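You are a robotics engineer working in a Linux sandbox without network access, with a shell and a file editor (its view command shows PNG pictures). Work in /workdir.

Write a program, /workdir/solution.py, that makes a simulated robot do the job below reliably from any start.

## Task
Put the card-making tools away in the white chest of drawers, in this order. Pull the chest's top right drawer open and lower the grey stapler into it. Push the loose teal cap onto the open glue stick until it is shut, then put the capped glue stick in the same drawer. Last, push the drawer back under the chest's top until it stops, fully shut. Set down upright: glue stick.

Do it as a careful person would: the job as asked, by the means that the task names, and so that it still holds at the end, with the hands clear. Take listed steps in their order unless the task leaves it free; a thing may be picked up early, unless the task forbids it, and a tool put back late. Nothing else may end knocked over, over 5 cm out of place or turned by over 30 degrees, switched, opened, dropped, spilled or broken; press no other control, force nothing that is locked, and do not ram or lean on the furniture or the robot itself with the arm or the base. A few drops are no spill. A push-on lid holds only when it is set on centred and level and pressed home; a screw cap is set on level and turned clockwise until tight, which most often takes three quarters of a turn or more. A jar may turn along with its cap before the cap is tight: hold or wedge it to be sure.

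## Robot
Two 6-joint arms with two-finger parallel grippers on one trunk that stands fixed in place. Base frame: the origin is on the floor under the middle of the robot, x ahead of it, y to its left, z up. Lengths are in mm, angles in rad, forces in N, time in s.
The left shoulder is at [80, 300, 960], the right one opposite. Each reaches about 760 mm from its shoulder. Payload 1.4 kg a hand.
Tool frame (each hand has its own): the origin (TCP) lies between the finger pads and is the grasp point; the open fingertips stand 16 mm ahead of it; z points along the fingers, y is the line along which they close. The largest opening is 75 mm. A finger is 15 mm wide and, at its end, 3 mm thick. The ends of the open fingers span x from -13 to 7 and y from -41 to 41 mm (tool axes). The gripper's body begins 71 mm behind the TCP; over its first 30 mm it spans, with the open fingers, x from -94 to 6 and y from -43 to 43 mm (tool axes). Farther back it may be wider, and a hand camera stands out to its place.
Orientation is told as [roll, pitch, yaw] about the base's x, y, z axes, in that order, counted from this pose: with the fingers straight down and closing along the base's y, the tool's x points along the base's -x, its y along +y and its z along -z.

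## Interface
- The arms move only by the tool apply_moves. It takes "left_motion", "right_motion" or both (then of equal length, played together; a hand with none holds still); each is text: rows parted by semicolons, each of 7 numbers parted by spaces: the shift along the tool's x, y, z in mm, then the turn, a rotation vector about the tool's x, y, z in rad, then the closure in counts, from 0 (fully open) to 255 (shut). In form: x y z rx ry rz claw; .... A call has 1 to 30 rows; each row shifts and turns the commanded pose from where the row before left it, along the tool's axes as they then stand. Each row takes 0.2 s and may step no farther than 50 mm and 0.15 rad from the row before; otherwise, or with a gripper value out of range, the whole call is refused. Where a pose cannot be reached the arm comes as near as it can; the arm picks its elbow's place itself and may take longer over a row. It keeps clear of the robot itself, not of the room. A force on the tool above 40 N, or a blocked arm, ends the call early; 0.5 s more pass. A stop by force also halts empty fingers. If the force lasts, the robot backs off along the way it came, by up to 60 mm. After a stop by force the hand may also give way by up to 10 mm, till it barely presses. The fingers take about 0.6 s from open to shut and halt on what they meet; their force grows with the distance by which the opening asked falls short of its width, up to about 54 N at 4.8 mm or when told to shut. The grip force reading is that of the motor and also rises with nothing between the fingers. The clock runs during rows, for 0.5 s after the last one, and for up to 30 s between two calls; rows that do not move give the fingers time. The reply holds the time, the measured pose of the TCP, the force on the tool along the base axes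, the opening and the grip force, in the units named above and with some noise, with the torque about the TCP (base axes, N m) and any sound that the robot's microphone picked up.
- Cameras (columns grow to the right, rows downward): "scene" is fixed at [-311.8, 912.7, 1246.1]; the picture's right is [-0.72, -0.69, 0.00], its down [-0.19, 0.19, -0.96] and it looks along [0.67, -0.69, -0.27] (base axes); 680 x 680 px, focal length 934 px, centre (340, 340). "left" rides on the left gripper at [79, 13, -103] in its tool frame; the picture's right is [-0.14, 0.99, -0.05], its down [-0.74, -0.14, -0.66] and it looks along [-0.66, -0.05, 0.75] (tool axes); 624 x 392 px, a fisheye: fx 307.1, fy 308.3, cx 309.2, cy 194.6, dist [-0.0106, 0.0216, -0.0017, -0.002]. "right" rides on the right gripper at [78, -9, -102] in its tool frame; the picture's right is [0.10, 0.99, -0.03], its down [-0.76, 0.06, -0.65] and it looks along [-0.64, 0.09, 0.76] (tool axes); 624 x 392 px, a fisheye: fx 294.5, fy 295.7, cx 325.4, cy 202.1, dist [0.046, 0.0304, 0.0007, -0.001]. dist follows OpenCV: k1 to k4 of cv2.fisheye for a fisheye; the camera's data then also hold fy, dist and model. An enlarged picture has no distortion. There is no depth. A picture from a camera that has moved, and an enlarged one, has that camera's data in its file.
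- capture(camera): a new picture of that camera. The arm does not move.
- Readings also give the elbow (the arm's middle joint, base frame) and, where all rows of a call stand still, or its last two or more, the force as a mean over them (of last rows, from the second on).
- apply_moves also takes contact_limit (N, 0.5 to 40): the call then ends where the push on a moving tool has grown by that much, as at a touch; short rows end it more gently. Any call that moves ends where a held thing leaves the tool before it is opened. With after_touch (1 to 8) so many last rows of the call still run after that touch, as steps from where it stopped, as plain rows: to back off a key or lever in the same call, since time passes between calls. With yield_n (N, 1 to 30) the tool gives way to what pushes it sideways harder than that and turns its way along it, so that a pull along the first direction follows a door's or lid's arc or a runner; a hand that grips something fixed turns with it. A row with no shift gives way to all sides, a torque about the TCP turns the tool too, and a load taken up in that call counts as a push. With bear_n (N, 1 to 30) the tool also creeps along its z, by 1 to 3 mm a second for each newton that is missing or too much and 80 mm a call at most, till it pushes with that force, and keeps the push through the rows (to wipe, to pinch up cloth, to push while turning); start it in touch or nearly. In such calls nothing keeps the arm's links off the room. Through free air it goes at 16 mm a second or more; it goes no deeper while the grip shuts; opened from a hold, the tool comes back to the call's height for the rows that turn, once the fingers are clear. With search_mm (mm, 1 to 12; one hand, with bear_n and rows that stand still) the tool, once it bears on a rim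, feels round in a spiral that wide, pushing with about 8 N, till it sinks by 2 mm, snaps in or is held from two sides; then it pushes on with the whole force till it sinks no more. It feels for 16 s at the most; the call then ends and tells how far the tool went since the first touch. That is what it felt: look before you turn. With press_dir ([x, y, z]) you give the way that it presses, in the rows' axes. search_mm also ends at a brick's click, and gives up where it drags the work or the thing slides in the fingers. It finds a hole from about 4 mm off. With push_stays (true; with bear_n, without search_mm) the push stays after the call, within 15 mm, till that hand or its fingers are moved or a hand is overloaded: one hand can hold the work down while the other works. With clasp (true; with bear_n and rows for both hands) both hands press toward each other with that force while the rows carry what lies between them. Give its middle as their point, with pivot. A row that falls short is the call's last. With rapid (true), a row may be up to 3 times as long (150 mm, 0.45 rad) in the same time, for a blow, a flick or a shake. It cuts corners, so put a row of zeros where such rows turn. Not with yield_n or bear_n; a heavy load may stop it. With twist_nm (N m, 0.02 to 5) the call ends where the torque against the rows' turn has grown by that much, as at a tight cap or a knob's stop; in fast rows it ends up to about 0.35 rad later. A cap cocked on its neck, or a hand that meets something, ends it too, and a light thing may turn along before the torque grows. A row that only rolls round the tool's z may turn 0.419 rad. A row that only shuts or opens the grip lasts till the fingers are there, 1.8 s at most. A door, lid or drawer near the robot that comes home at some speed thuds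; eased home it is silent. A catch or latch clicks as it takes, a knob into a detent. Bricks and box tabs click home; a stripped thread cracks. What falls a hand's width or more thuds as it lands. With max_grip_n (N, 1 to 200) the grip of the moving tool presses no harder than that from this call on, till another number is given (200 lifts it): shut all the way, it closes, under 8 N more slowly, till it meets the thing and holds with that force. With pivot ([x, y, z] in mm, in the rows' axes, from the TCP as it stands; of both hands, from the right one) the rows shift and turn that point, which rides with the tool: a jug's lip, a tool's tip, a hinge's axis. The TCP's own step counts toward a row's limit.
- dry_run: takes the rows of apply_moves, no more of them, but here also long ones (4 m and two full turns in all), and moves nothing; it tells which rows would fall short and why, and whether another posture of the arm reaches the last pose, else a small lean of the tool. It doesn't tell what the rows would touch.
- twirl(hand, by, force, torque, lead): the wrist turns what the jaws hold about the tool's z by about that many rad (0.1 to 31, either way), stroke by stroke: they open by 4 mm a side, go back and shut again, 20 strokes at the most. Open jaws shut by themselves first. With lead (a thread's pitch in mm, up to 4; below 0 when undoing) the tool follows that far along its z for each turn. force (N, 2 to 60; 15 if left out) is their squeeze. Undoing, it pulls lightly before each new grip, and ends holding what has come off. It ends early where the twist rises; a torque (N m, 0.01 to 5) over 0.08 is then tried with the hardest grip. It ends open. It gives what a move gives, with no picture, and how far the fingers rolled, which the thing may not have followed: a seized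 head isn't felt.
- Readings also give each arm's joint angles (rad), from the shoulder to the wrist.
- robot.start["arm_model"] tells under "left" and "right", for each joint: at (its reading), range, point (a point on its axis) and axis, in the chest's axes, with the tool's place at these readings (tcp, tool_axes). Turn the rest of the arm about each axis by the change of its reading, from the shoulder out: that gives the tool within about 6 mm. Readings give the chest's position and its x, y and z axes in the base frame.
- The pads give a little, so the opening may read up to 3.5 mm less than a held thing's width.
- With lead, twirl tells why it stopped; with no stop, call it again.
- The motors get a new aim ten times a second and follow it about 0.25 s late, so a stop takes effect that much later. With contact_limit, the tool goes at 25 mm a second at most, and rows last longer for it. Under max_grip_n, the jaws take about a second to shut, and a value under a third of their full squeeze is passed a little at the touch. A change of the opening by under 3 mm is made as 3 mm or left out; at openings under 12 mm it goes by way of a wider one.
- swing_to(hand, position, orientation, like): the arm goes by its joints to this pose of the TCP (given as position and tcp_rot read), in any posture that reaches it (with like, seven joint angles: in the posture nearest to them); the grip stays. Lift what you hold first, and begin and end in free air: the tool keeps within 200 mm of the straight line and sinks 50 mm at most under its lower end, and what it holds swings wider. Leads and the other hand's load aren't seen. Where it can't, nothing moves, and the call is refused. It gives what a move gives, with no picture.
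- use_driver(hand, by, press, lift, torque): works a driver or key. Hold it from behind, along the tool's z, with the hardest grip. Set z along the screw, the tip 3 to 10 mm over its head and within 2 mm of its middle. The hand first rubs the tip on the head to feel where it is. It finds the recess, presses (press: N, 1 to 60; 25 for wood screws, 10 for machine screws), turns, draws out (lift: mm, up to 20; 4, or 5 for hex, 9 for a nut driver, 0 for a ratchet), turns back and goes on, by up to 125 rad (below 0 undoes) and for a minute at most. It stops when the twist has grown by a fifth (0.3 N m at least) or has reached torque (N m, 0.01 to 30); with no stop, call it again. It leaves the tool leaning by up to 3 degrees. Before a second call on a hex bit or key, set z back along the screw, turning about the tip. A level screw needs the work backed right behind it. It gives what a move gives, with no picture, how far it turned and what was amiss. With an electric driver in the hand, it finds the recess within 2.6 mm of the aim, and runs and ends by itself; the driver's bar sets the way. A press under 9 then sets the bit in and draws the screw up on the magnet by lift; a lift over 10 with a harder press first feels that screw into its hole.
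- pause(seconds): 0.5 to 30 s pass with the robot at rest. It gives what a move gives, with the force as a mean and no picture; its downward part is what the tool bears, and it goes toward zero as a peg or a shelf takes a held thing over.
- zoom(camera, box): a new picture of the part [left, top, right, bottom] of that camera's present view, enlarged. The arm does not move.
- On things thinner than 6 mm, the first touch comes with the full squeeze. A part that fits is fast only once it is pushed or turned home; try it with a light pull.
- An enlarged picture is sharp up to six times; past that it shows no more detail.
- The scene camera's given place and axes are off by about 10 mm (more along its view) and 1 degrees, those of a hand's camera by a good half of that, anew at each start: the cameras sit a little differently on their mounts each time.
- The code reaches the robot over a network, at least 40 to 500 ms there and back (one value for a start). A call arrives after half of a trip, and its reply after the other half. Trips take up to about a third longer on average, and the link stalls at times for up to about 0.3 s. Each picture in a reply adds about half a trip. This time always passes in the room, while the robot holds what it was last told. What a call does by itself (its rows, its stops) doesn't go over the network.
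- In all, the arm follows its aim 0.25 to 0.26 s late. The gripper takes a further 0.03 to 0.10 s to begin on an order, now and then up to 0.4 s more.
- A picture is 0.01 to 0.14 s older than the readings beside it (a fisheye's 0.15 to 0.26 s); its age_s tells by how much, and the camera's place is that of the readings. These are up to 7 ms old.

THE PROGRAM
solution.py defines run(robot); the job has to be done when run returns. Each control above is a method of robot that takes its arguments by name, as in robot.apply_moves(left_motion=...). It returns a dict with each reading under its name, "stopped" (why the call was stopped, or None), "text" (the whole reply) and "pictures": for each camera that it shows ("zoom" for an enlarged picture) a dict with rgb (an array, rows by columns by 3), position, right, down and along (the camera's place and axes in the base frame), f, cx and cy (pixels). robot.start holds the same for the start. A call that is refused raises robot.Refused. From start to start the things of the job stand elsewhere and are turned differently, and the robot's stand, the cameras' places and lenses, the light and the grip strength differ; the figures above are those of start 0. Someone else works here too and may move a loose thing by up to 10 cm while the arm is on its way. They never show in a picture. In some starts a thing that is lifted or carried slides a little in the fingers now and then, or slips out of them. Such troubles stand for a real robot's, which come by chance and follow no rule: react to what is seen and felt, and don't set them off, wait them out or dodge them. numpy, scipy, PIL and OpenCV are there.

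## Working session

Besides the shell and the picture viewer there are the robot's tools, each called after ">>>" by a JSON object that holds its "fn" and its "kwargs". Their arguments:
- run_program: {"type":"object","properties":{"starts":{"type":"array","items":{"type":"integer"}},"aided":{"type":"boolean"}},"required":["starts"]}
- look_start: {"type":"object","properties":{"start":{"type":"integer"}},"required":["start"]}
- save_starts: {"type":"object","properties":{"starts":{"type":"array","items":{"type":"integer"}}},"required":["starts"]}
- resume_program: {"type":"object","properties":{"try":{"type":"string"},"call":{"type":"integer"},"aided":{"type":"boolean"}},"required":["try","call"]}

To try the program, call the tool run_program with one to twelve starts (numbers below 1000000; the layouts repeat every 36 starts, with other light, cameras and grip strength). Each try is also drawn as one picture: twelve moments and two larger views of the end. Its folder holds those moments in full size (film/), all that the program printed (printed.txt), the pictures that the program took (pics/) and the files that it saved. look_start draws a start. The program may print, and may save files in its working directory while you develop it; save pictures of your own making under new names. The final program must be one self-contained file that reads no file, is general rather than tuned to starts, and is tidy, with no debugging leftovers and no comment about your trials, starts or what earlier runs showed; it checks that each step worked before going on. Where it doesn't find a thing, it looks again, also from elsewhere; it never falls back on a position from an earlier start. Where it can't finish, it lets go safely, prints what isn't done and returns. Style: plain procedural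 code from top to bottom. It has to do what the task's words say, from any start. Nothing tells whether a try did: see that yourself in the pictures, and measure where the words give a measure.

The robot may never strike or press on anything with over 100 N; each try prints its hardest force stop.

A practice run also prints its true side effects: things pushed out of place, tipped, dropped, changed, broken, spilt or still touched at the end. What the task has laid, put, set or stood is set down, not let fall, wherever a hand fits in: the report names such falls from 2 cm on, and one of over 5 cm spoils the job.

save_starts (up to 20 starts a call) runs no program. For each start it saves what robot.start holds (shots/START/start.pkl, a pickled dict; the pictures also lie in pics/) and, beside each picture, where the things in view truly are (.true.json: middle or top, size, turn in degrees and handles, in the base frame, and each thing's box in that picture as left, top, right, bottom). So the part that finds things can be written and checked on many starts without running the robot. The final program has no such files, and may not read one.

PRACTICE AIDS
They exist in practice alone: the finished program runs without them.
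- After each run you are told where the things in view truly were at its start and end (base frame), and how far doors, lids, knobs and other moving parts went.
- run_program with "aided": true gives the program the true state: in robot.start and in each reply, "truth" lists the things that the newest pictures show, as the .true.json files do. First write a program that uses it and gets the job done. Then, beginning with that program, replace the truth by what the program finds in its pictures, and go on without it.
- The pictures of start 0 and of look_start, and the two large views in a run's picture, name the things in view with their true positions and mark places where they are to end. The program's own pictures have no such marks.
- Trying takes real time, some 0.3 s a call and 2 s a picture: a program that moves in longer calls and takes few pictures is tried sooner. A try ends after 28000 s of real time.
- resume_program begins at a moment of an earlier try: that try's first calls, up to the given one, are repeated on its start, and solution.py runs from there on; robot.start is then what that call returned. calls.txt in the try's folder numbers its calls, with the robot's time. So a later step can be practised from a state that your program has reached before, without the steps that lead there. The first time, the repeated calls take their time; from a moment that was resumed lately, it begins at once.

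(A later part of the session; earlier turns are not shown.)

View /workdir/v.png

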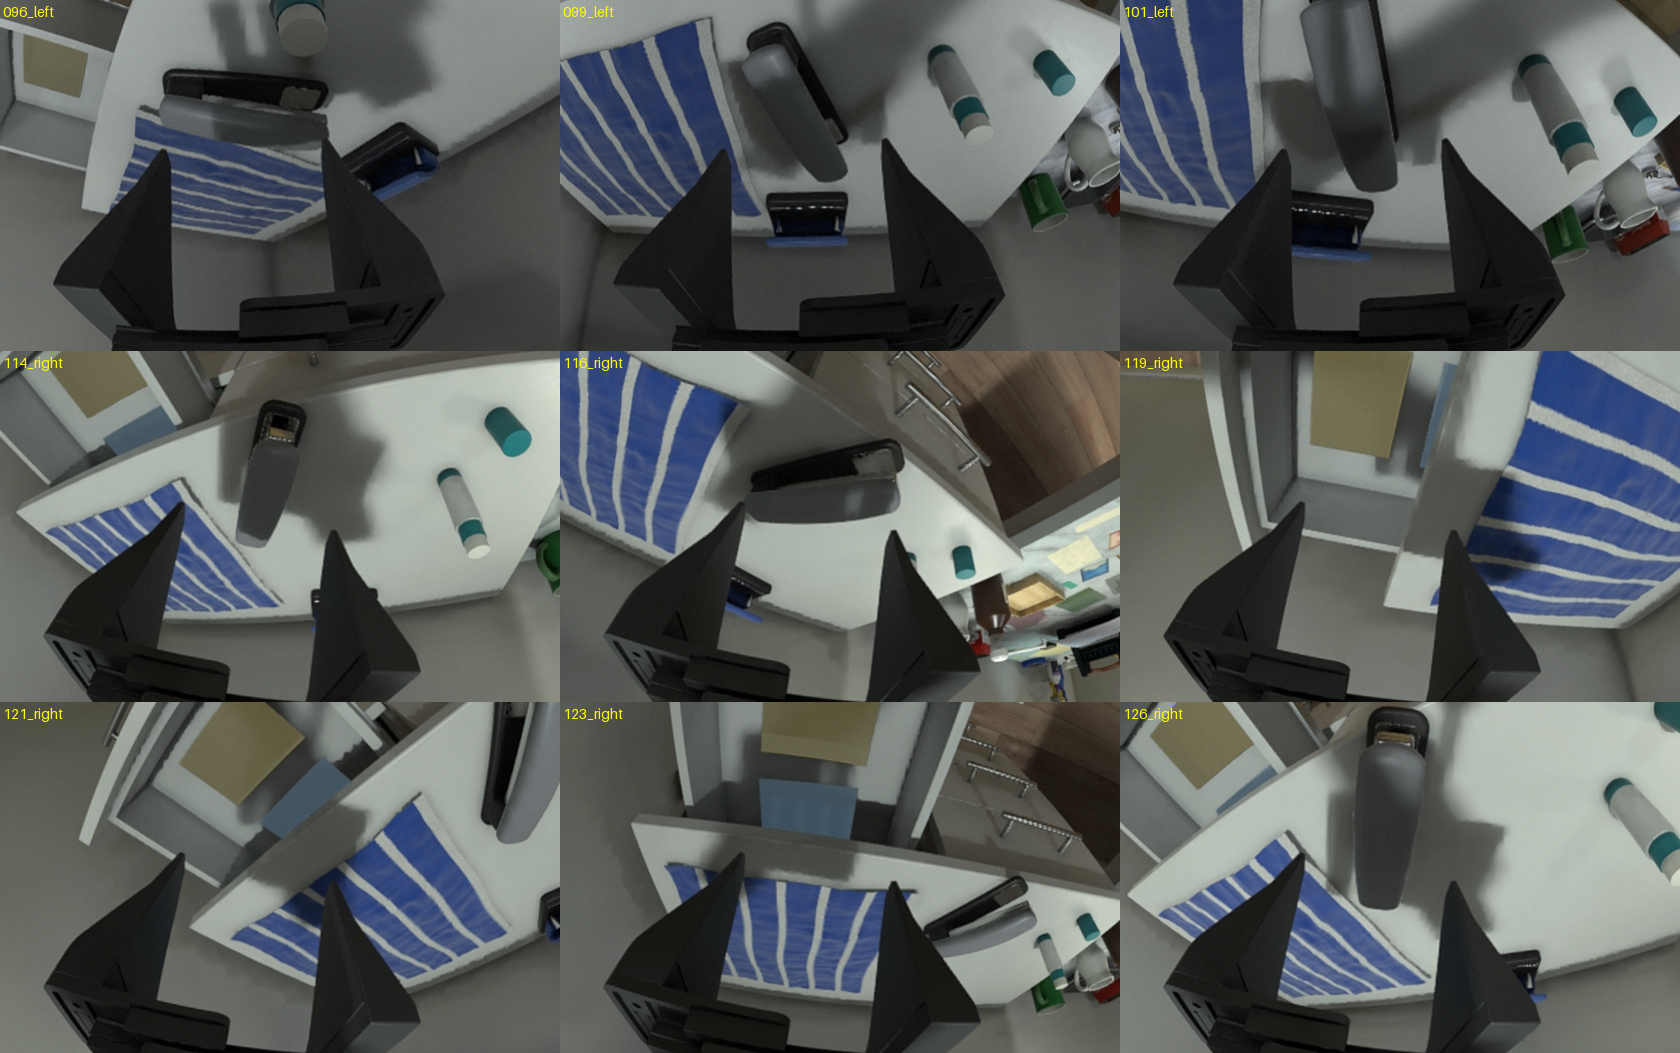

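```bash
cd /workdir && ls . src dev runs && wc -l src/*.py && cat src/a_core.py src/b_camera.py
```

```text
.:
dev
pics
runs
sheet_a.png
sheet_b.png
sheet_l.png
sheet_r.png
shots
solution.py
src
start0
tab.py
v.png
v2.png

dev:
base0.py
cal1.pkl
cal13.pkl
cal15.pkl
cal2.pkl
cal20.pkl
cal22.pkl
cal25.pkl
cal26.pkl
cal46.pkl
cal5.pkl
cal8.pkl
cal9.pkl
chest1.pkl
chest13.pkl
chest15.pkl
chest2.pkl
chest20.pkl
chest22.pkl
chest25.pkl
chest26.pkl
chest46.pkl
chest5.pkl
chest8.pkl
chest9.pkl
e1.py
e2.py
e3.py
e4.py
e5.py
e6.py
e7.py
e8.py
e9.py
fake.py
kin.py
load.py
o0.txt
o1.txt
sheet.py
t1.py
t10.py
t11.py
t12.py
t13.py
t14.py
t15.py
t16.py
t17.py
t18.py
t19.py
t2.py
t20.py
t21.py
t22.py
t23.py
t24.py
t25.py
t3.py
t4.py
t5.py
t6.py
t7.py
t8.py
t9.py
t9b.py
tab2.py
things1.pkl
things13.pkl
things15.pkl
things2.pkl
things20.pkl
things25.pkl
things26.pkl
things46.pkl
things5.pkl
things8.pkl
things9.pkl
util.py
x_common.py

runs:
002_start1
005_start1
006_start1
006_start46
006_start8
007_start1
007_start13
007_start15
007_start2
007_start20
007_start22
007_start25
007_start26
007_start46
007_start5
007_start8
007_start9
008_start0
009_start0
009_start20
010_start0
010_start20
011_start14
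011_start17
012_start14
013_start50
013_start53
013_start58
014_start42
014_start55

src:
a_core.py
b_camera.py
c_find.py
d_plan.py
dev_note.py
e_job.py
f_move.py
g_cap.py
  221 src/a_core.py
  207 src/b_camera.py
  278 src/c_find.py
  140 src/d_plan.py
    9 src/dev_note.py
  211 src/e_job.py
  222 src/f_move.py
  128 src/g_cap.py
 1416 total
from types import SimpleNamespace

import cv2
import numpy as np
from scipy import ndimage
from scipy.optimize import least_squares
from scipy.sparse.csgraph import dijkstra
from scipy.spatial.transform import Rotation

UP = np.array([0.0, 0.0, 1.0])
DOWN = np.diag([-1.0, 1.0, -1.0])  # the tool's axes with the fingers straight down
JOINTS = [0, 1, 3, 4, 5, 6]  # the readings that belong to real joints


class Failed(Exception):
    """A step of the job could not be done."""


class NoRoom(Failed):
    """A move was not begun, because the arm can't make it safely."""


# ---------------------------------------------------------------- kinematics

def turn(vector):
    return Rotation.from_rotvec(np.reshape(vector, (-1, 3))).as_matrix().reshape(np.shape(vector) + (3,))


def about(axis, angle):
    return turn(np.multiply.outer(angle, np.eye(3)[axis]))


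def turn_of(matrix):
    return Rotation.from_matrix(matrix).as_rotvec()


def unit(v):
    return v / np.linalg.norm(v, axis=-1, keepdims=True)


def attitude(heading, tilt, spin=0.0, lean=0.0):
    """Tool axes: fingers tilted from straight down toward the heading, leant aside, then spun."""
    return about(2, heading) @ about(0, lean) @ about(1, -tilt) @ DOWN @ about(2, spin)


def new_arm(robot, side):
    """All that is known of one arm: its model, its last readings and what it was last told."""
    start = robot.start
    model = start['arm_model'][side]
    trunk, origin = np.array(start['chest axes']), np.array(start['chest position'])
    arm = SimpleNamespace(
        robot=robot, side=side, reply=start, claw=0,
        at=np.array(model['at'])[JOINTS], limits=np.array(model['range'])[JOINTS].T,
        points=np.array(model['point'])[JOINTS] @ trunk + origin,
        axes=unit(np.array(model['axis'])[JOINTS] @ trunk),
        tcp=np.array(model['tcp']) @ trunk + origin,
        tool=turn(turn_of((np.array(model['tool_axes']) @ trunk).T)),
        offsets=np.zeros(6), sag=np.zeros(6), push=np.zeros(3), white=np.full(3, 180.0))
    arm.told, arm.goal, arm.lead = arm.at.copy(), arm.at.copy(), np.zeros(6)
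    picture = start['pictures'][side]
    arm.stated_mount = (arm.tool.T @ (picture['position'] - arm.tcp), arm.tool.T @ camera_axes(picture))
    arm.mount = arm.stated_mount
    return arm


def camera_axes(picture):
    return turn(turn_of(np.c_[picture['right'], picture['down'], picture['along']]))


def forward(arm, joints):
    """TCP, tool axes, joint points and joint axes for joint angles (any leading shape)."""
    joints = np.asarray(joints, float)
    angles = joints.reshape(-1, 6) - arm.at
    rot, shift = np.tile(np.eye(3), (len(angles), 1, 1)), np.zeros((len(angles), 3))
    points, axes = [], []
    for point, axis, angle in zip(arm.points, arm.axes, angles.T):
        points.append(rot @ point + shift)
        axes.append(rot @ axis)
        rot = rot @ turn(angle[:, None] * axis)
        shift = points[-1] - rot @ point
    parts = rot @ arm.tcp + shift, rot @ arm.tool, np.stack(points, 1), np.stack(axes, 1)
    return [part.reshape(joints.shape[:-1] + part.shape[1:]) for part in parts]


def inverse(arm, places, tools):
    """Joint angles for poses (any leading shape) and the angle left to the nearest limit (-1: no way)."""
    shape = np.broadcast_shapes(np.shape(places)[:-1], np.shape(tools)[:-2])
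    places = np.broadcast_to(places, shape + (3,)).reshape(-1, 3)
    tools = np.broadcast_to(tools, shape + (3, 3)).reshape(-1, 3, 3)
    joints = np.tile([0.0, 0.5, 1.4, 0.5, np.pi / 2, 0.0], (len(places), 1))
    wrist = places + tools @ WRIST - arm.points[0]
    joints[:, 0] = np.arctan2(wrist[:, 1], wrist[:, 0]) * arm.axes[0, 2]
    busy = np.arange(len(places))
    for _ in range(25):
        tcp, tool, points, axes = forward(arm, joints[busy])
        miss = np.c_[places[busy] - tcp, 200 * turn_of(tools[busy] @ tool.swapaxes(1, 2))]
        rates = np.concatenate([np.cross(axes, tcp[:, None] - points), 200 * axes], 2)
        step = np.linalg.solve(rates @ rates.swapaxes(1, 2) + 9 * np.eye(6), rates @ miss[..., None])[..., 0]
        step /= np.maximum(1, np.abs(step).max(1, keepdims=True) / 0.5)
        joints[busy] = np.clip(joints[busy] + step, *arm.limits)
        busy = busy[np.linalg.norm(miss, axis=1) > 0.02]
        if not len(busy):
            break
    spare = np.minimum(joints - arm.limits[0], arm.limits[1] - joints).min(1)
    spare = np.minimum(spare, joints[:, 2] - ELBOW_STRAIGHT)
    spare[busy] = -1
    return joints.reshape(shape + (6,)), spare.reshape(shape)


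WRIST = np.array([-44.0, 0.0, -166.0])  # where the last two joint axes meet, in tool axes
ELBOW_STRAIGHT = 0.35


def reading(arm, name):
    return np.array(arm.reply[f'{arm.side}_{name}'])


def joints_now(arm):
    """The joints' true angles: as read, plus the calibrated offsets."""
    tool = Rotation.from_euler('xyz', reading(arm, 'tcp_rot')).as_matrix() @ DOWN
    return inverse(arm, reading(arm, 'position'), tool)[0] + arm.offsets


def pose_now(arm):
    return forward(arm, joints_now(arm))[:2]


# ---------------------------------------------------------------- motion

def send(arm, aims, **options):
    """Play motor aims, one a row. Returns why the arm stopped early, or None."""
    aims = np.vstack([arm.told, np.clip(aims, arm.limits[0] + 0.005, arm.limits[1] - 0.005)])
    aims = np.vstack([between(arm, start, end, 35) for start, end in zip(aims, aims[1:])])
    for first in range(0, len(aims), 30):
        part = np.vstack([arm.told, aims[first:first + 30]])
        places, tools = forward(arm, part)[:2]
        back = tools[:-1].swapaxes(1, 2)
        rows = np.c_[(back @ np.diff(places, axis=0)[..., None])[..., 0], turn_of(back @ tools[1:])]
        text = '; '.join(' '.join(f'{v:.5f}' for v in row) + f' {arm.claw}' for row in rows)
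        arm.reply = arm.robot.apply_moves(**{f'{arm.side}_motion': text}, **options)
        arm.told = part[-1]
        if arm.reply['stopped'] or 'out of reach' in arm.reply['text']:
            arm.told = joints_now(arm) - arm.offsets
            note([line for line in arm.reply['text'].split('\n') if 'out of reach' in line])  # DEV
            return arm.reply['stopped'] or 'the arm fell short of a pose'
    return None


def between(arm, start, end, step=30.0):
    """Joint angles from start to end, close enough together to be rows."""
    places, tools = forward(arm, np.linspace(start, end, 11))[:2]
    far = np.linalg.norm(np.diff(places, axis=0), axis=1).max() / step
    wide = np.linalg.norm(turn_of(tools[:-1].swapaxes(1, 2) @ tools[1:]), axis=1).max() / (step / 250)
    return np.linspace(start, end, int(10 * max(far, wide)) + 2)[1:]


LAG = np.array([3.0, 7.0, 7.5, 5.0, 5.5, 5.0]) / 1000  # how far friction holds a moving joint back
STIFFNESS = np.array([80.0, 80.0, 80.0, 10.0, 10.0, 10.0]) * 1000  # N mm / rad


def give_under(arm, joints, force):
    """How far the soft joints give way to a force on the TCP."""
    tcp, _, points, axes = forward(arm, joints)
    return np.cross(axes, tcp - points) @ force / STIFFNESS


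def follow(arm, path, push=None, rest=1):
    """Go through true joint angles, aiming ahead for friction, sag and the force that the hand is to exert."""
    pushes = np.linspace(arm.push, arm.push if push is None else push, len(path) + 1)[1:]
    aims = []
    for joints, force in zip(path, pushes):
        arm.lead = np.clip(arm.lead + 3 * (joints - arm.goal), -LAG, LAG)
        arm.goal, arm.push = joints, force
        aims.append(joints - arm.offsets + arm.sag + arm.lead + give_under(arm, joints, force))
    stopped = send(arm, np.array(aims + aims[-1:] * rest))
    if stopped:
        arm.goal, arm.lead, arm.push = joints_now(arm), np.zeros(6), np.zeros(3)
        raise Failed(stopped)


def straight(arm, start, place, tool, step):
    """Joint angles along a straight line of the TCP, step mm apart."""
    here, held = forward(arm, start)[:2]
    swing = turn_of(tool @ held.T)
    count = int(max(np.linalg.norm(place - here), 250 * np.linalg.norm(swing)) / step) + 1
    share = np.linspace(0, 1, count + 1)[1:, None]
    path, spare = inverse(arm, here + share * (place - here), turn(share * swing) @ held)
    if spare.min() < 0 or np.abs(np.diff(np.vstack([start, path]), axis=0)).max() > 0.5:
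        raise NoRoom('a place is out of reach')
    return path


def glide(arm, place, tool, step=12.0, **options):
    follow(arm, straight(arm, arm.goal, place, tool, step), **options)


def miss(arm):
    """The way from where the TCP is to where it should be."""
    return forward(arm, arm.goal)[0] - pose_now(arm)[0]


def settle(arm, within=2.5):
    """In free air, learn by how much the joints rest off their aims, and make up for it."""
    for _ in range(4):
        if np.linalg.norm(miss(arm)) < within:
            return
        error = arm.goal - joints_now(arm)
        arm.sag = np.clip(arm.sag + 0.5 * error, -0.03, 0.03)
        arm.lead = np.clip(arm.lead + 2 * error, -LAG, LAG)
        follow(arm, [arm.goal])


def relax(arm):
    """Stay where the hand is and cease to push."""
    follow(arm, np.linspace(arm.goal, joints_now(arm), 4 + int(np.linalg.norm(arm.push) / 2)), push=np.zeros(3))


def grip(arm, opening, force=200):
    arm.claw = int(round(np.clip(255 * (1 - opening / 75), 0, 255)))
    send(arm, np.tile(arm.told, (2, 1)), max_grip_n=force)
    return float(reading(arm, 'grip_width'))


# ---------------------------------------------------------------- cameras

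def as_view(arm, picture):
    """A hand camera's picture, with the joint readings and the opening that it was taken at."""
    tool = camera_axes(picture) @ arm.stated_mount[1].T
    read = inverse(arm, picture['position'] - tool @ arm.stated_mount[0], tool)[0]
    view = SimpleNamespace(
        rgb=picture['rgb'], read=read, opening=float(reading(arm, 'grip_width')), dist=picture.get('dist'),
        focal=np.array([picture['f'], picture.get('fy', picture['f'])]),
        centre=np.array([picture['cx'], picture['cy']]) - 0.5)
    view.place, view.axes = camera_pose(arm, read)
    view.free = free_of_gripper(arm, view)
    add_colour_maps(view, arm.white)
    return view


def add_colour_maps(view, white):
    """How light each pixel is (1 for white), how blue and how teal (0 for grey).

    tint is like teal, but mixes evenly across a blurred edge.
    """
    rgb = cv2.GaussianBlur(view.rgb / white, (0, 0), 0.6).astype(np.float32)
    red, green, blue = np.moveaxis(rgb, 2, 0)
    strongest = rgb.max(2) + 0.07
    excess = np.minimum(green, blue) - red - 0.5 * np.abs(green - blue)
    view.light, view.blue, view.teal = rgb.mean(2), (blue - red) / strongest, excess / strongest
    view.black = np.clip((0.3 - view.light) / 0.12, 0, 1) * (view.blue < 0.25)
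    view.tint = 2 * excess / cv2.blur(strongest, (2 * int(view.focal[0] / 25) + 1,) * 2)


def white_of(pictures):
    """The colour that white has in a camera's pictures: that of their lightest parts."""
    pixels = np.reshape(pictures, (-1, 3))[::7]
    light = pixels.min(1)
    return np.median(pixels[light >= np.percentile(light, 90)], axis=0)


def camera_pose(arm, read):
    place, tool = forward(arm, read + arm.offsets)[:2]
    return place + tool @ arm.mount[0], tool @ arm.mount[1]


def tool_in(arm, view):
    """The TCP and the tool's axes that belong to a view's camera pose."""
    tool = view.axes @ arm.mount[1].T
    return view.place - tool @ arm.mount[0], tool


def project(view, points):
    """Pixels of points in space; what lies behind the camera comes out far off the picture."""
    local = (points - view.place) @ view.axes
    aside = np.maximum(np.linalg.norm(local[..., :2], axis=-1, keepdims=True), 1e-9)
    angle = np.arctan2(aside, local[..., 2:])
    if view.dist is None:
        radius = np.tan(np.minimum(angle, 1.5))
    else:
        radius = np.where(angle < 1.3, angle * np.polyval(np.r_[view.dist[::-1], 1], angle ** 2), 3 * angle)
    return local[..., :2] / aside * radius * view.focal + view.centre


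def sight_lines(view, pixels):
    """Unit rays through pixels, in the camera's own axes."""
    flat = (np.asarray(pixels, float) - view.centre) / view.focal
    radius = np.maximum(np.linalg.norm(flat, axis=-1, keepdims=True), 1e-9)
    angle = np.arctan(radius)
    if view.dist is not None:
        for _ in range(12):
            angle = radius / np.polyval(np.r_[view.dist[::-1], 1], angle ** 2)
    return np.concatenate([flat / radius * np.sin(angle), np.cos(angle)], -1)


def free_of_gripper(arm, view):
    """The pixels that show the room, not the fingers, the gripper's body or the rim of the lens."""
    place, tool = tool_in(arm, view)
    half = view.opening / 2
    solids = [[(x, y, z) for x in (-94, 10) for y in (-48, 48) for z in (-62, -95)]]
    for side in (-1, 1):
        tip = [(x, side * (half + y), 18) for x in (-9, 9) for y in (-2, 5)]
        root = [(x, side * (half + y), -66) for x, y in ((9, -2), (9, 32), (-94, -2), (-94, 12))]
        solids.append(tip + root)
    free = np.ones(view.rgb.shape[:2], np.uint8)
    for corners in map(np.array, solids):
        share = np.linspace(0, 1, 7)[:, None, None, None]
        filled = (corners[:, None] * share + corners * (1 - share)).reshape(-1, 3)
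        cv2.fillConvexPoly(free, cv2.convexHull(project(view, place + filled @ tool.T).astype(np.int32)), 0)
    if view.dist is not None:
        rows, columns = np.indices(free.shape)
        free[np.hypot(columns - view.centre[0], rows - view.centre[1]) > 1.04 * view.focal[0]] = 0
    return free


def sample(image, pixels, outside=0.0):
    return ndimage.map_coordinates(image, [pixels[..., 1], pixels[..., 0]], float, order=1, cval=outside)


def is_free(view, pixels):
    return sample(view.free, pixels) > 0.99


def look(arm):
    return as_view(arm, arm.robot.capture(camera=arm.side)['pictures'][arm.side])


def look_closely(arm, point, size):
    """An enlarged view of what lies within size mm round a point."""
    whole = as_view(arm, arm.robot.start['pictures'][arm.side])
    whole.place, whole.axes = camera_pose(arm, joints_now(arm) - arm.offsets)
    corner = np.array(whole.rgb.shape[1::-1])
    half = min(corner.min() / 2, size / 2 * whole.focal[0] / np.linalg.norm(point - whole.place))
    middle = np.clip(project(whole, point), half, corner - half)
    box = [int(v) for v in np.r_[middle - half, middle + half]]
    return as_view(arm, arm.robot.zoom(camera=arm.side, box=box)['pictures']['zoom'])


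# ---------------------------------------------------------------- self-calibration

def features(view):
    """Rays and descriptions of the picture's distinct spots."""
    grey = cv2.cvtColor(view.rgb, cv2.COLOR_RGB2GRAY)
    grey = (255 * np.clip(grey / np.percentile(grey, 99.5), 0, 1) ** 0.7).astype(np.uint8)
    finder = cv2.SIFT_create(700, contrastThreshold=0.012, edgeThreshold=7, enable_precise_upscale=True)
    spots, looks = finder.detectAndCompute(grey, cv2.erode(view.free, np.ones((21, 21), np.uint8)))
    if len(spots) < 2:
        return np.zeros((0, 3)), np.zeros((0, 128))
    return sight_lines(view, [spot.pt for spot in spots]), unit(np.sqrt(looks))


def ray_gap(place_a, ray_a, place_b, ray_b):
    """The angle by which two rays miss each other."""
    base = unit(place_b - place_a)
    across_a, across_b = np.cross(base, ray_a), np.cross(base, ray_b)
    return (across_a * ray_b).sum(-1) / np.sqrt((across_a ** 2).sum(-1) + (across_b ** 2).sum(-1))


def match_features(views, found, gate):
    """Pairs of spots that look alike and whose rays nearly meet: view numbers and rays of both."""
    pairs = []
    for a, (rays_a, looks_a) in enumerate(found):
        for b, (rays_b, looks_b) in enumerate(found[:a]):
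            if min(len(rays_a), len(rays_b)) < 2:
                continue
            unlike = np.sqrt(np.maximum(2 - 2 * looks_a @ looks_b.T, 0))
            best, second = np.partition(unlike, 1, axis=1)[:, :2].T
            i, k = np.arange(len(best)), unlike.argmin(1)
            gap = ray_gap(views[a].place, rays_a @ views[a].axes.T, views[b].place, rays_b[k] @ views[b].axes.T)
            good = (best < 0.8 * second) & (best < 0.5) & (unlike.argmin(0)[k] == i) & (np.abs(gap) < gate)
            pairs.append((np.full(good.sum(), a), rays_a[good], np.full(good.sum(), b), rays_b[k[good]]))
    return [np.concatenate(part) for part in zip(*pairs)]


def fingertip_rays(arm, views):
    """Rays to the two open fingertips: they stay dark in every view while the room passes behind them."""
    view = views[0]
    place, tool = tool_in(arm, view)
    grey = np.percentile([v.rgb.mean(2) for v in views], 80, axis=0)
    grid = np.stack(np.meshgrid(*[np.arange(-45, 45, 0.25)] * 2), -1)
    rays = []
    for tip in FINGERTIPS:
        end, inside = project(view, place + np.array([tip, tip * [1, 1.05, -0.8]]) @ tool.T)
        patch = sample(grey, end + grid)
        dark = ndimage.label(patch < 0.65 * np.percentile(patch, 2) + 0.35 * np.median(patch))[0]
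        pixels = end + grid[dark == np.bincount(dark[dark > 0]).argmax()]
        ahead = pixels @ unit(end - inside)
        rays.append(sight_lines(view, pixels[ahead > ahead.max() - view.focal[0] / 80].mean(0)))
    return np.array(rays)


FINGERTIPS = np.array([[5.0, -39.1, 14.0], [5.0, 39.1, 14.0]])


def calibrate(arm, views):
    """Find the joints' offsets and the camera's mount that make the views agree. True if they do."""
    found = [features(view) for view in views]
    tips = fingertip_rays(arm, views)
    read = np.array([view.read for view in views])
    play = np.tile([0.0015, 0.001, 0.001, 0.002, 0.002, 0.002], len(views))
    spread = np.r_[0.01, 0.01, 0.04, 0.04, 0.06, [8.0] * 3, [0.007] * 3, play]

    def gaps(values, pairs):
        error = values * spread
        arm.offsets = np.r_[0, error[:5]]
        arm.mount = (arm.stated_mount[0] + error[5:8], turn(error[8:11]) @ arm.stated_mount[1])
        places, axes = camera_pose(arm, read + error[11:].reshape(-1, 6))
        for view, place, axis in zip(views, places, axes):
            view.place, view.axes = place, axis
        a, rays_a, b, rays_b = pairs
        return ray_gap(places[a], np.einsum('nij,nj->ni', axes[a], rays_a),
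                       places[b], np.einsum('nij,nj->ni', axes[b], rays_b))

    def cost(values, pairs, noise):
        gap = gaps(values, pairs) / noise
        tip_gap = (unit(FINGERTIPS - arm.mount[0]) @ arm.mount[1] - tips).ravel() / 0.0015
        return np.r_[np.sign(gap) * np.sqrt(np.log1p(gap ** 2)), tip_gap, values]

    values = np.zeros(len(spread))
    for gate, noise in ((0.15, 0.01), (0.03, 0.003), (0.006, 0.0015)):
        pairs = match_features(views, found, gate)
        values = least_squares(cost, values, args=(pairs, noise), max_nfev=15).x
        left = np.abs(gaps(values, pairs))
    arm.white = white_of([view.rgb for view in views])
    for view in views:
        view.free = free_of_gripper(arm, view)
        add_colour_maps(view, arm.white)
    note('calibrate', (left < 0.002).sum(), len(left), np.median(left) * 1000, np.degrees(arm.offsets), values[5:11], np.abs(values).max())  # DEV
    return (left < 0.002).sum() > 200 and np.abs(values).max() < 6
```

```bash
cd /workdir && cat src/c_find.py
```

```text
# ---------------------------------------------------------------- fitting shapes to pictures

def nearest_edges(image, pixels, outward, reach):
    """How far outward from each pixel the image falls most steeply, and by how much it falls there."""
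    steps = np.arange(-reach - 3, reach + 3.1, 0.25)
    along = outward[:, ::-1] * [1, -1]
    line = pixels[:, None] + steps[:, None] * outward[:, None]
    profile = np.mean([sample(image, line + k * along[:, None], np.nan) for k in (-1, 0, 1)], 0)
    fall = np.nan_to_num(-ndimage.gaussian_filter1d(profile, 2.5, order=1) * 10)[:, 12:-12]
    best = (fall * (1 - 0.4 * (steps[12:-12] / reach) ** 2)).argmax(1)
    return steps[12:-12][best], fall[np.arange(len(best)), best]


def fit_outline(views, outline, start, spread, reaches):
    """Move a shape onto the edges that the views show. Returns its values and the share of it that is seen.

    outline(values, view) lists curves, each with an image that is higher inside and with a point inside.
    spread tells how far the values may be from start (one by one, or as rows of joint changes).
    reaches tells how far (mm) edges are sought in each round. Each view may shift a little, for the play in the joints.
    """
    spread = np.diag(spread) if np.ndim(spread) == 1 else spread
    count = len(spread)
    state = np.zeros(count + 2 * len(views))
    for reach in reaches:
        values = start + state[:count] @ spread
        rows, misses, weights = [], [], []
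        for number, view in enumerate(views):
            own = slice(count + 2 * number, count + 2 * number + 2)
            play = 0.0015 * view.focal[0]
            nudged = [outline(values + step, view) for step in spread / 1000]
            for k, (image, points, inside) in enumerate(outline(values, view)):
                pixels = project(view, points)
                outward = unit(np.gradient(pixels, axis=0)[:, ::-1] * [1, -1] + 1e-9)
                outward *= np.sign(((pixels - project(view, inside)) * outward).sum(1, keepdims=True))
                span = max(1.5, reach * view.focal[0] / np.linalg.norm(points.mean(0) - view.place))
                shifted = pixels + state[own] * play
                miss, fall = nearest_edges(image, shifted, outward, span)
                row = np.zeros((len(points), len(state)))
                row[:, :count] = ((project(view, np.array([n[k][1] for n in nudged])) - pixels) * outward).sum(2).T * 1000
                row[:, own] = outward * play
                shown = is_free(view, shifted - 2 * outward) & is_free(view, shifted + 2 * outward)
                rows.append(row[shown] / (span / 3))
                misses.append(miss[shown] / (span / 3))
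                weights.append(np.clip(fall[shown] / 0.06 - 0.4, 0, 1))
        rows, misses, weights = np.vstack(rows), np.concatenate(misses), np.concatenate(weights)
        step = np.zeros(len(state))
        for _ in range(8):
            trust = weights / (1 + (misses - rows @ step) ** 2) ** 1.5 / 3
            step = np.linalg.solve(rows.T * trust @ rows + np.eye(len(state)), rows.T @ (trust * misses) - state)
        state += step
    seen = (weights * (np.abs(misses - rows @ step) < 2)).sum() / max(len(weights), 20)
    return start + state[:count] @ spread, seen


def shown_at(view, image, points):
    """What an image shows at points in space; NaN where the view doesn't reach them."""
    pixels = project(view, points)
    return np.where(is_free(view, pixels), sample(image, pixels), np.nan)


def agreed(layers, share=0.5, least=2):
    """The value that this share of the layers stay under; NaN where too few of them have one."""
    layers = np.sort(layers, axis=0)
    count = np.isfinite(layers).sum(0)
    value = np.take_along_axis(layers, np.round(share * np.maximum(count - 1, 0)).astype(int)[None], 0)[0]
    return np.where(count >= least, value, np.nan)


def grid(*spans):
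    return np.stack(np.meshgrid(*spans, indexing='ij'), -1).astype(float)


# ---------------------------------------------------------------- finding the chest

# The chest's own axes: x to the right as one faces it, y inward, z up, from the middle of the top's front edge.
TOP_SIZE = np.array([732.0, 430.0])


def chest_at(values):
    return SimpleNamespace(origin=np.array(values[:3]), yaw=values[3], axes=about(2, values[3]), width=values[4])


def in_room(chest, points):
    return chest.origin + np.asarray(points, float) @ chest.axes.T


def on_chest(chest, points):
    return (points - chest.origin) @ chest.axes


def top_outline(values, view):
    chest = chest_at(values)
    right = np.array([chest.width / 2, 0, 0])
    side = np.linspace([0, 15, 0], [0, 0.8 * TOP_SIZE[1], 0], 14)
    edges = (np.linspace(right, -right, 32)[1:-1], [0, 5, 0]), (side + right, [-5, 0, 0]), (side - right, [5, 0, 0])
    return [(view.plain, in_room(chest, edge), in_room(chest, edge + inward)) for edge, inward in edges]


def find_chest(arm, views):
    """The chest's top: a light rectangle whose edges lie at the same place in all views. None if there is none."""
    cell, half = 6.0, 150
    span = np.arange(-half, half + 1) * cell
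    wide, deep = np.round(TOP_SIZE / cell).astype(int)
    for view in views:
        view.plain = np.where(cv2.dilate(view.blue, np.ones((5, 5))) > 0.2, np.nan, view.light)
    best = (0, None)
    for height in range(800, 900, 15):
        floor = grid(span, span, [height])[:, :, 0] + arm.points[0] * [1, 1, 0]
        slopes = np.array([np.gradient(np.log(shown_at(view, view.plain, floor) + 0.07)) for view in views])
        slopes = np.nan_to_num(agreed(slopes)).transpose(1, 2, 0)
        slopes /= np.maximum(np.linalg.norm(slopes, axis=2, keepdims=True), 0.12)
        for yaw in np.radians(np.arange(-180, 180, 1.5)):
            axes = about(2, yaw)[:2, :2]
            back = np.c_[axes[::-1, ::-1], half - axes[::-1, ::-1] @ [half, half]]
            turned = cv2.warpAffine(slopes @ axes, back, slopes.shape[:2], flags=cv2.WARP_INVERSE_MAP + cv2.INTER_LINEAR)
            sides = cv2.boxFilter(turned[..., 0], -1, (deep, 3), anchor=(0, 1), normalize=False)
            front = cv2.boxFilter(turned[..., 1], -1, (3, wide), anchor=(1, wide - 1), normalize=False)
            score = front[wide:] - sides[wide:] + ndimage.maximum_filter1d(sides, 3, axis=0)[:-wide]
            score[:, :half] = 0
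            if score.max() > best[0]:
                middle = (np.unravel_index(score.argmax(), score.shape) + np.array([wide / 2 - half, -half])) * cell
                best = (score.max(), [*(arm.points[0][:2] + axes @ middle), height, yaw, TOP_SIZE[0]])
    if best[1] is None:
        return None
    values, seen = fit_outline(views, top_outline, best[1], [10, 10, 15, 0.03, 8], (14, 8, 4, 3))
    note('chest', best[0], np.array(best[1]), values, seen)  # DEV
    return chest_at(values) if seen > 0.5 else None


def top_grid(chest):
    span = np.arange(-chest.width / 2, chest.width / 2, 3)
    return in_room(chest, grid(span, np.arange(-30, TOP_SIZE[1], 3), [0])[:, :, 0])


# ---------------------------------------------------------------- finding the glue stick and its cap

# Bands from the foot up: bottom, top and radius as shares of the open stick's height, and whether teal.
FOOT, BODY = (0, 0.11, 0.138, True), (0.11, 0.706, 0.146, False)
OPEN_STICK = FOOT, BODY, (0.706, 0.876, 0.1225, True), (0.876, 1, 0.112, False)
SHUT_STICK = FOOT, BODY, (0.706, 1.114, 0.15, True)
CAP = (0, 0.408, 0.15, True),


def round_outline(bands):
    """The outline of a round thing's teal bands. Values: the foot's place, the size and the axis' slope."""
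    def outline(values, view):
        foot, size, axis = values[:3], values[3], unit(np.r_[values[4:6], 1])
        toward = view.place - foot
        toward = toward - toward @ axis * axis
        ahead, aside = unit(toward), unit(np.cross(axis, toward))
        curves = []
        for number, (bottom, top, radius, teal) in enumerate(bands):
            if not teal:
                continue

            def ring(height, angles, radius=radius):
                height, angles = (a[:, None] for a in np.broadcast_arrays(height, angles))
                return foot + size * (height * axis + radius * (np.cos(angles) * ahead + np.sin(angles) * aside))

            rim = np.arccos(min(0.9, radius * size / np.linalg.norm(toward)))
            arc = np.linspace(-0.7, 0.7, 9) * rim
            heights = np.linspace(bottom, top, int((top - bottom) * 30) + 3)[1:-1]
            upper = ring(top, arc, bands[number + 1][2]) if number + 1 < len(bands) else ring(top, arc + np.pi, radius - 0.004)
            middle = ring([(bottom + top) / 2], 0)
            curves += [(view.tint, ring(bottom, arc), ring(top, arc)), (view.tint, upper, ring(bottom, arc))]
            curves += [(view.tint, ring(heights, side * rim), middle) for side in (-1, 1)]
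        return curves
    return outline


def find_round(views, bands, feet, sizes):
    """The best fit of a round, upright thing that stands on one of these places, or None."""
    feet = feet.reshape(-1, 3)
    best = (0.12, None)
    for size in sizes:
        scores = []
        for view in views:
            ahead = unit((view.place - feet) * [1, 1, 0])
            aside = np.cross(UP, ahead)
            inside, outside = [], []
            for bottom, top, radius, teal in bands:
                middle = feet + size * (bottom + top) / 2 * UP
                (inside if teal else outside).append(middle + size * radius * ahead)
            inside.append(feet + 4 * UP + size * bands[0][2] * ahead)
            (inside if teal else outside).append(feet + size * top * UP)
            outside.append(feet + (size * bands[0][2] + 7) * ahead)
            beside = [middle + side * (size * radius + 6) * aside for side in (-1, 1)]
            inside, outside, beside = (shown_at(view, view.teal, np.array(p)) for p in (inside, outside, beside))
            scores.append(np.minimum(inside, 0.4).min(0) - np.fmax(np.r_[outside, beside], 0).mean(0) * 2)
        score = np.nan_to_num(agreed(scores, least=min(len(views), 1 + len(views) // 4)))
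        if score.max() > best[0]:
            best = (score.max(), np.r_[feet[score.argmax()], size, 0, 0])
    if best[1] is None:
        return None
    values, seen = fit_outline(views, round_outline(bands), best[1], [6, 6, 3, 6, 1e-3, 1e-3], (7, 4, 2, 1))
    note('round', len(bands), best[0], values, seen)  # DEV
    return values if seen > 0.5 else None


# ---------------------------------------------------------------- finding the stapler

STAPLER = np.array([150.0, 38.0, 58.0])


def base_edges(yaw):
    """The four straight edges of the stapler's base, from its middle: the outward direction and the points of each."""
    for side in range(4):
        outward, (out, along) = level(yaw + side * np.pi / 2), np.roll(STAPLER[:2], side) / 2
        yield outward, out * outward + np.outer(np.linspace(7 - along, along - 7, int(along / 4) + 2), np.cross(UP, outward))


def base_outline(start):
    """The edges of the stapler's black base that face the camera. Values: the foot's place and the direction."""
    def outline(values, view):
        return [(view.black, values[:3] + edge, values[:3] + edge - 5 * outward)
                for (outward, edge), (first, at) in zip(base_edges(values[3]), base_edges(start[3]))
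                if unit(view.place - start[:3] - at.mean(0)) @ first > 0.1]
    return outline


def find_stapler(views, floor):
    """The middle of the stapler's foot and its direction, or None: a grey back over a long black base.

    floor is a grid of points, 3 mm apart, on the surface that it stands on.
    """
    steps = unit(np.array([floor[1, 0], floor[0, 1]]) - floor[0, 0])
    black = np.float32([shown_at(view, view.black, floor) for view in views])
    fall = np.stack([-9 * ndimage.gaussian_filter(black, (0, 1.5, 1.5), order, radius=3) / 2 for order in ((0, 1, 0), (0, 0, 1))], -1)
    toward = np.float32([unit(view.place - floor) @ steps.T for view in views]) * np.isfinite(fall)
    fall = np.nan_to_num(fall)
    grey = [shown_at(view, np.float32((view.black < 0.8) & (view.blue < 0.22)), floor + 48 * UP) for view in views]
    grey = np.float32(np.nan_to_num(agreed(grey, 0.3, 1), nan=0.8))

    def mean_along(image, points):
        kernel = np.zeros((55, 55), np.float32)
        np.add.at(kernel, tuple(np.round(points @ steps.T / 3).astype(int).T + 27), 1 / len(points))
        return cv2.filter2D(image, -1, kernel, borderType=cv2.BORDER_CONSTANT)

    best = (0.4, None)
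    for yaw in np.radians(np.arange(0, 180, 3)):
        found, sought = 0, 6
        for outward, edge in base_edges(yaw):
            outward = np.float32(steps @ outward)
            facing = np.clip(4 * toward @ outward - 0.2, 0, 1) * len(edge)
            found = found + mean_along((facing * (fall @ outward)).sum(0), edge)
            sought = sought + mean_along(facing.sum(0), edge)
        score = found / sought * mean_along(grey, np.outer(np.arange(-60, 61, 6), level(yaw)))
        if score.max() > best[0]:
            best = (score.max(), np.r_[floor.reshape(-1, 3)[score.argmax()], yaw])
    note('stapler', *best)  # DEV
    return None if best[1] is None else fit_stapler(views, best[1])


def fit_stapler(views, start):
    values, seen = fit_outline(views, base_outline(start), start, [5, 5, 1, 0.08], (8, 4, 3))
    note('fit', values, seen)  # DEV
    return values if seen > 0.5 else None


# ---------------------------------------------------------------- finding the handle

HANDLE = np.array([179.0, -26.0, -107.0])  # the middle of the shut top right drawer's bar, in the chest's axes


def drawer_opening(views, chest, handle, span):
    """How far the drawer's bar, a shining ridge with dark edges, stands out from its shut place, or None."""
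    pulls = np.arange(*span, 0.5)
    bar = handle + grid(np.arange(-75, 76, 5), -pulls, [0])[:, :, 0] @ chest.axes.T
    ridges = []
    for view in views:
        across = unit(np.cross(chest.axes[:, 0], bar - view.place))
        left, middle, right = (np.log(shown_at(view, view.light, bar + k * across) + 0.07) for k in (-5, 0, 5))
        ridges.append(agreed(middle - np.maximum(left, right), 0.4, least=8))
    ridge = np.nan_to_num(agreed(ridges, 0.3, least=min(len(views), 2)))
    note('bar', pulls[ridge.argmax()], ridge.max(), ridge[np.abs(pulls - pulls[ridge.argmax()]) > 12].max())  # DEV
    return pulls[ridge.argmax()] if ridge.max() > 0.06 else None
```

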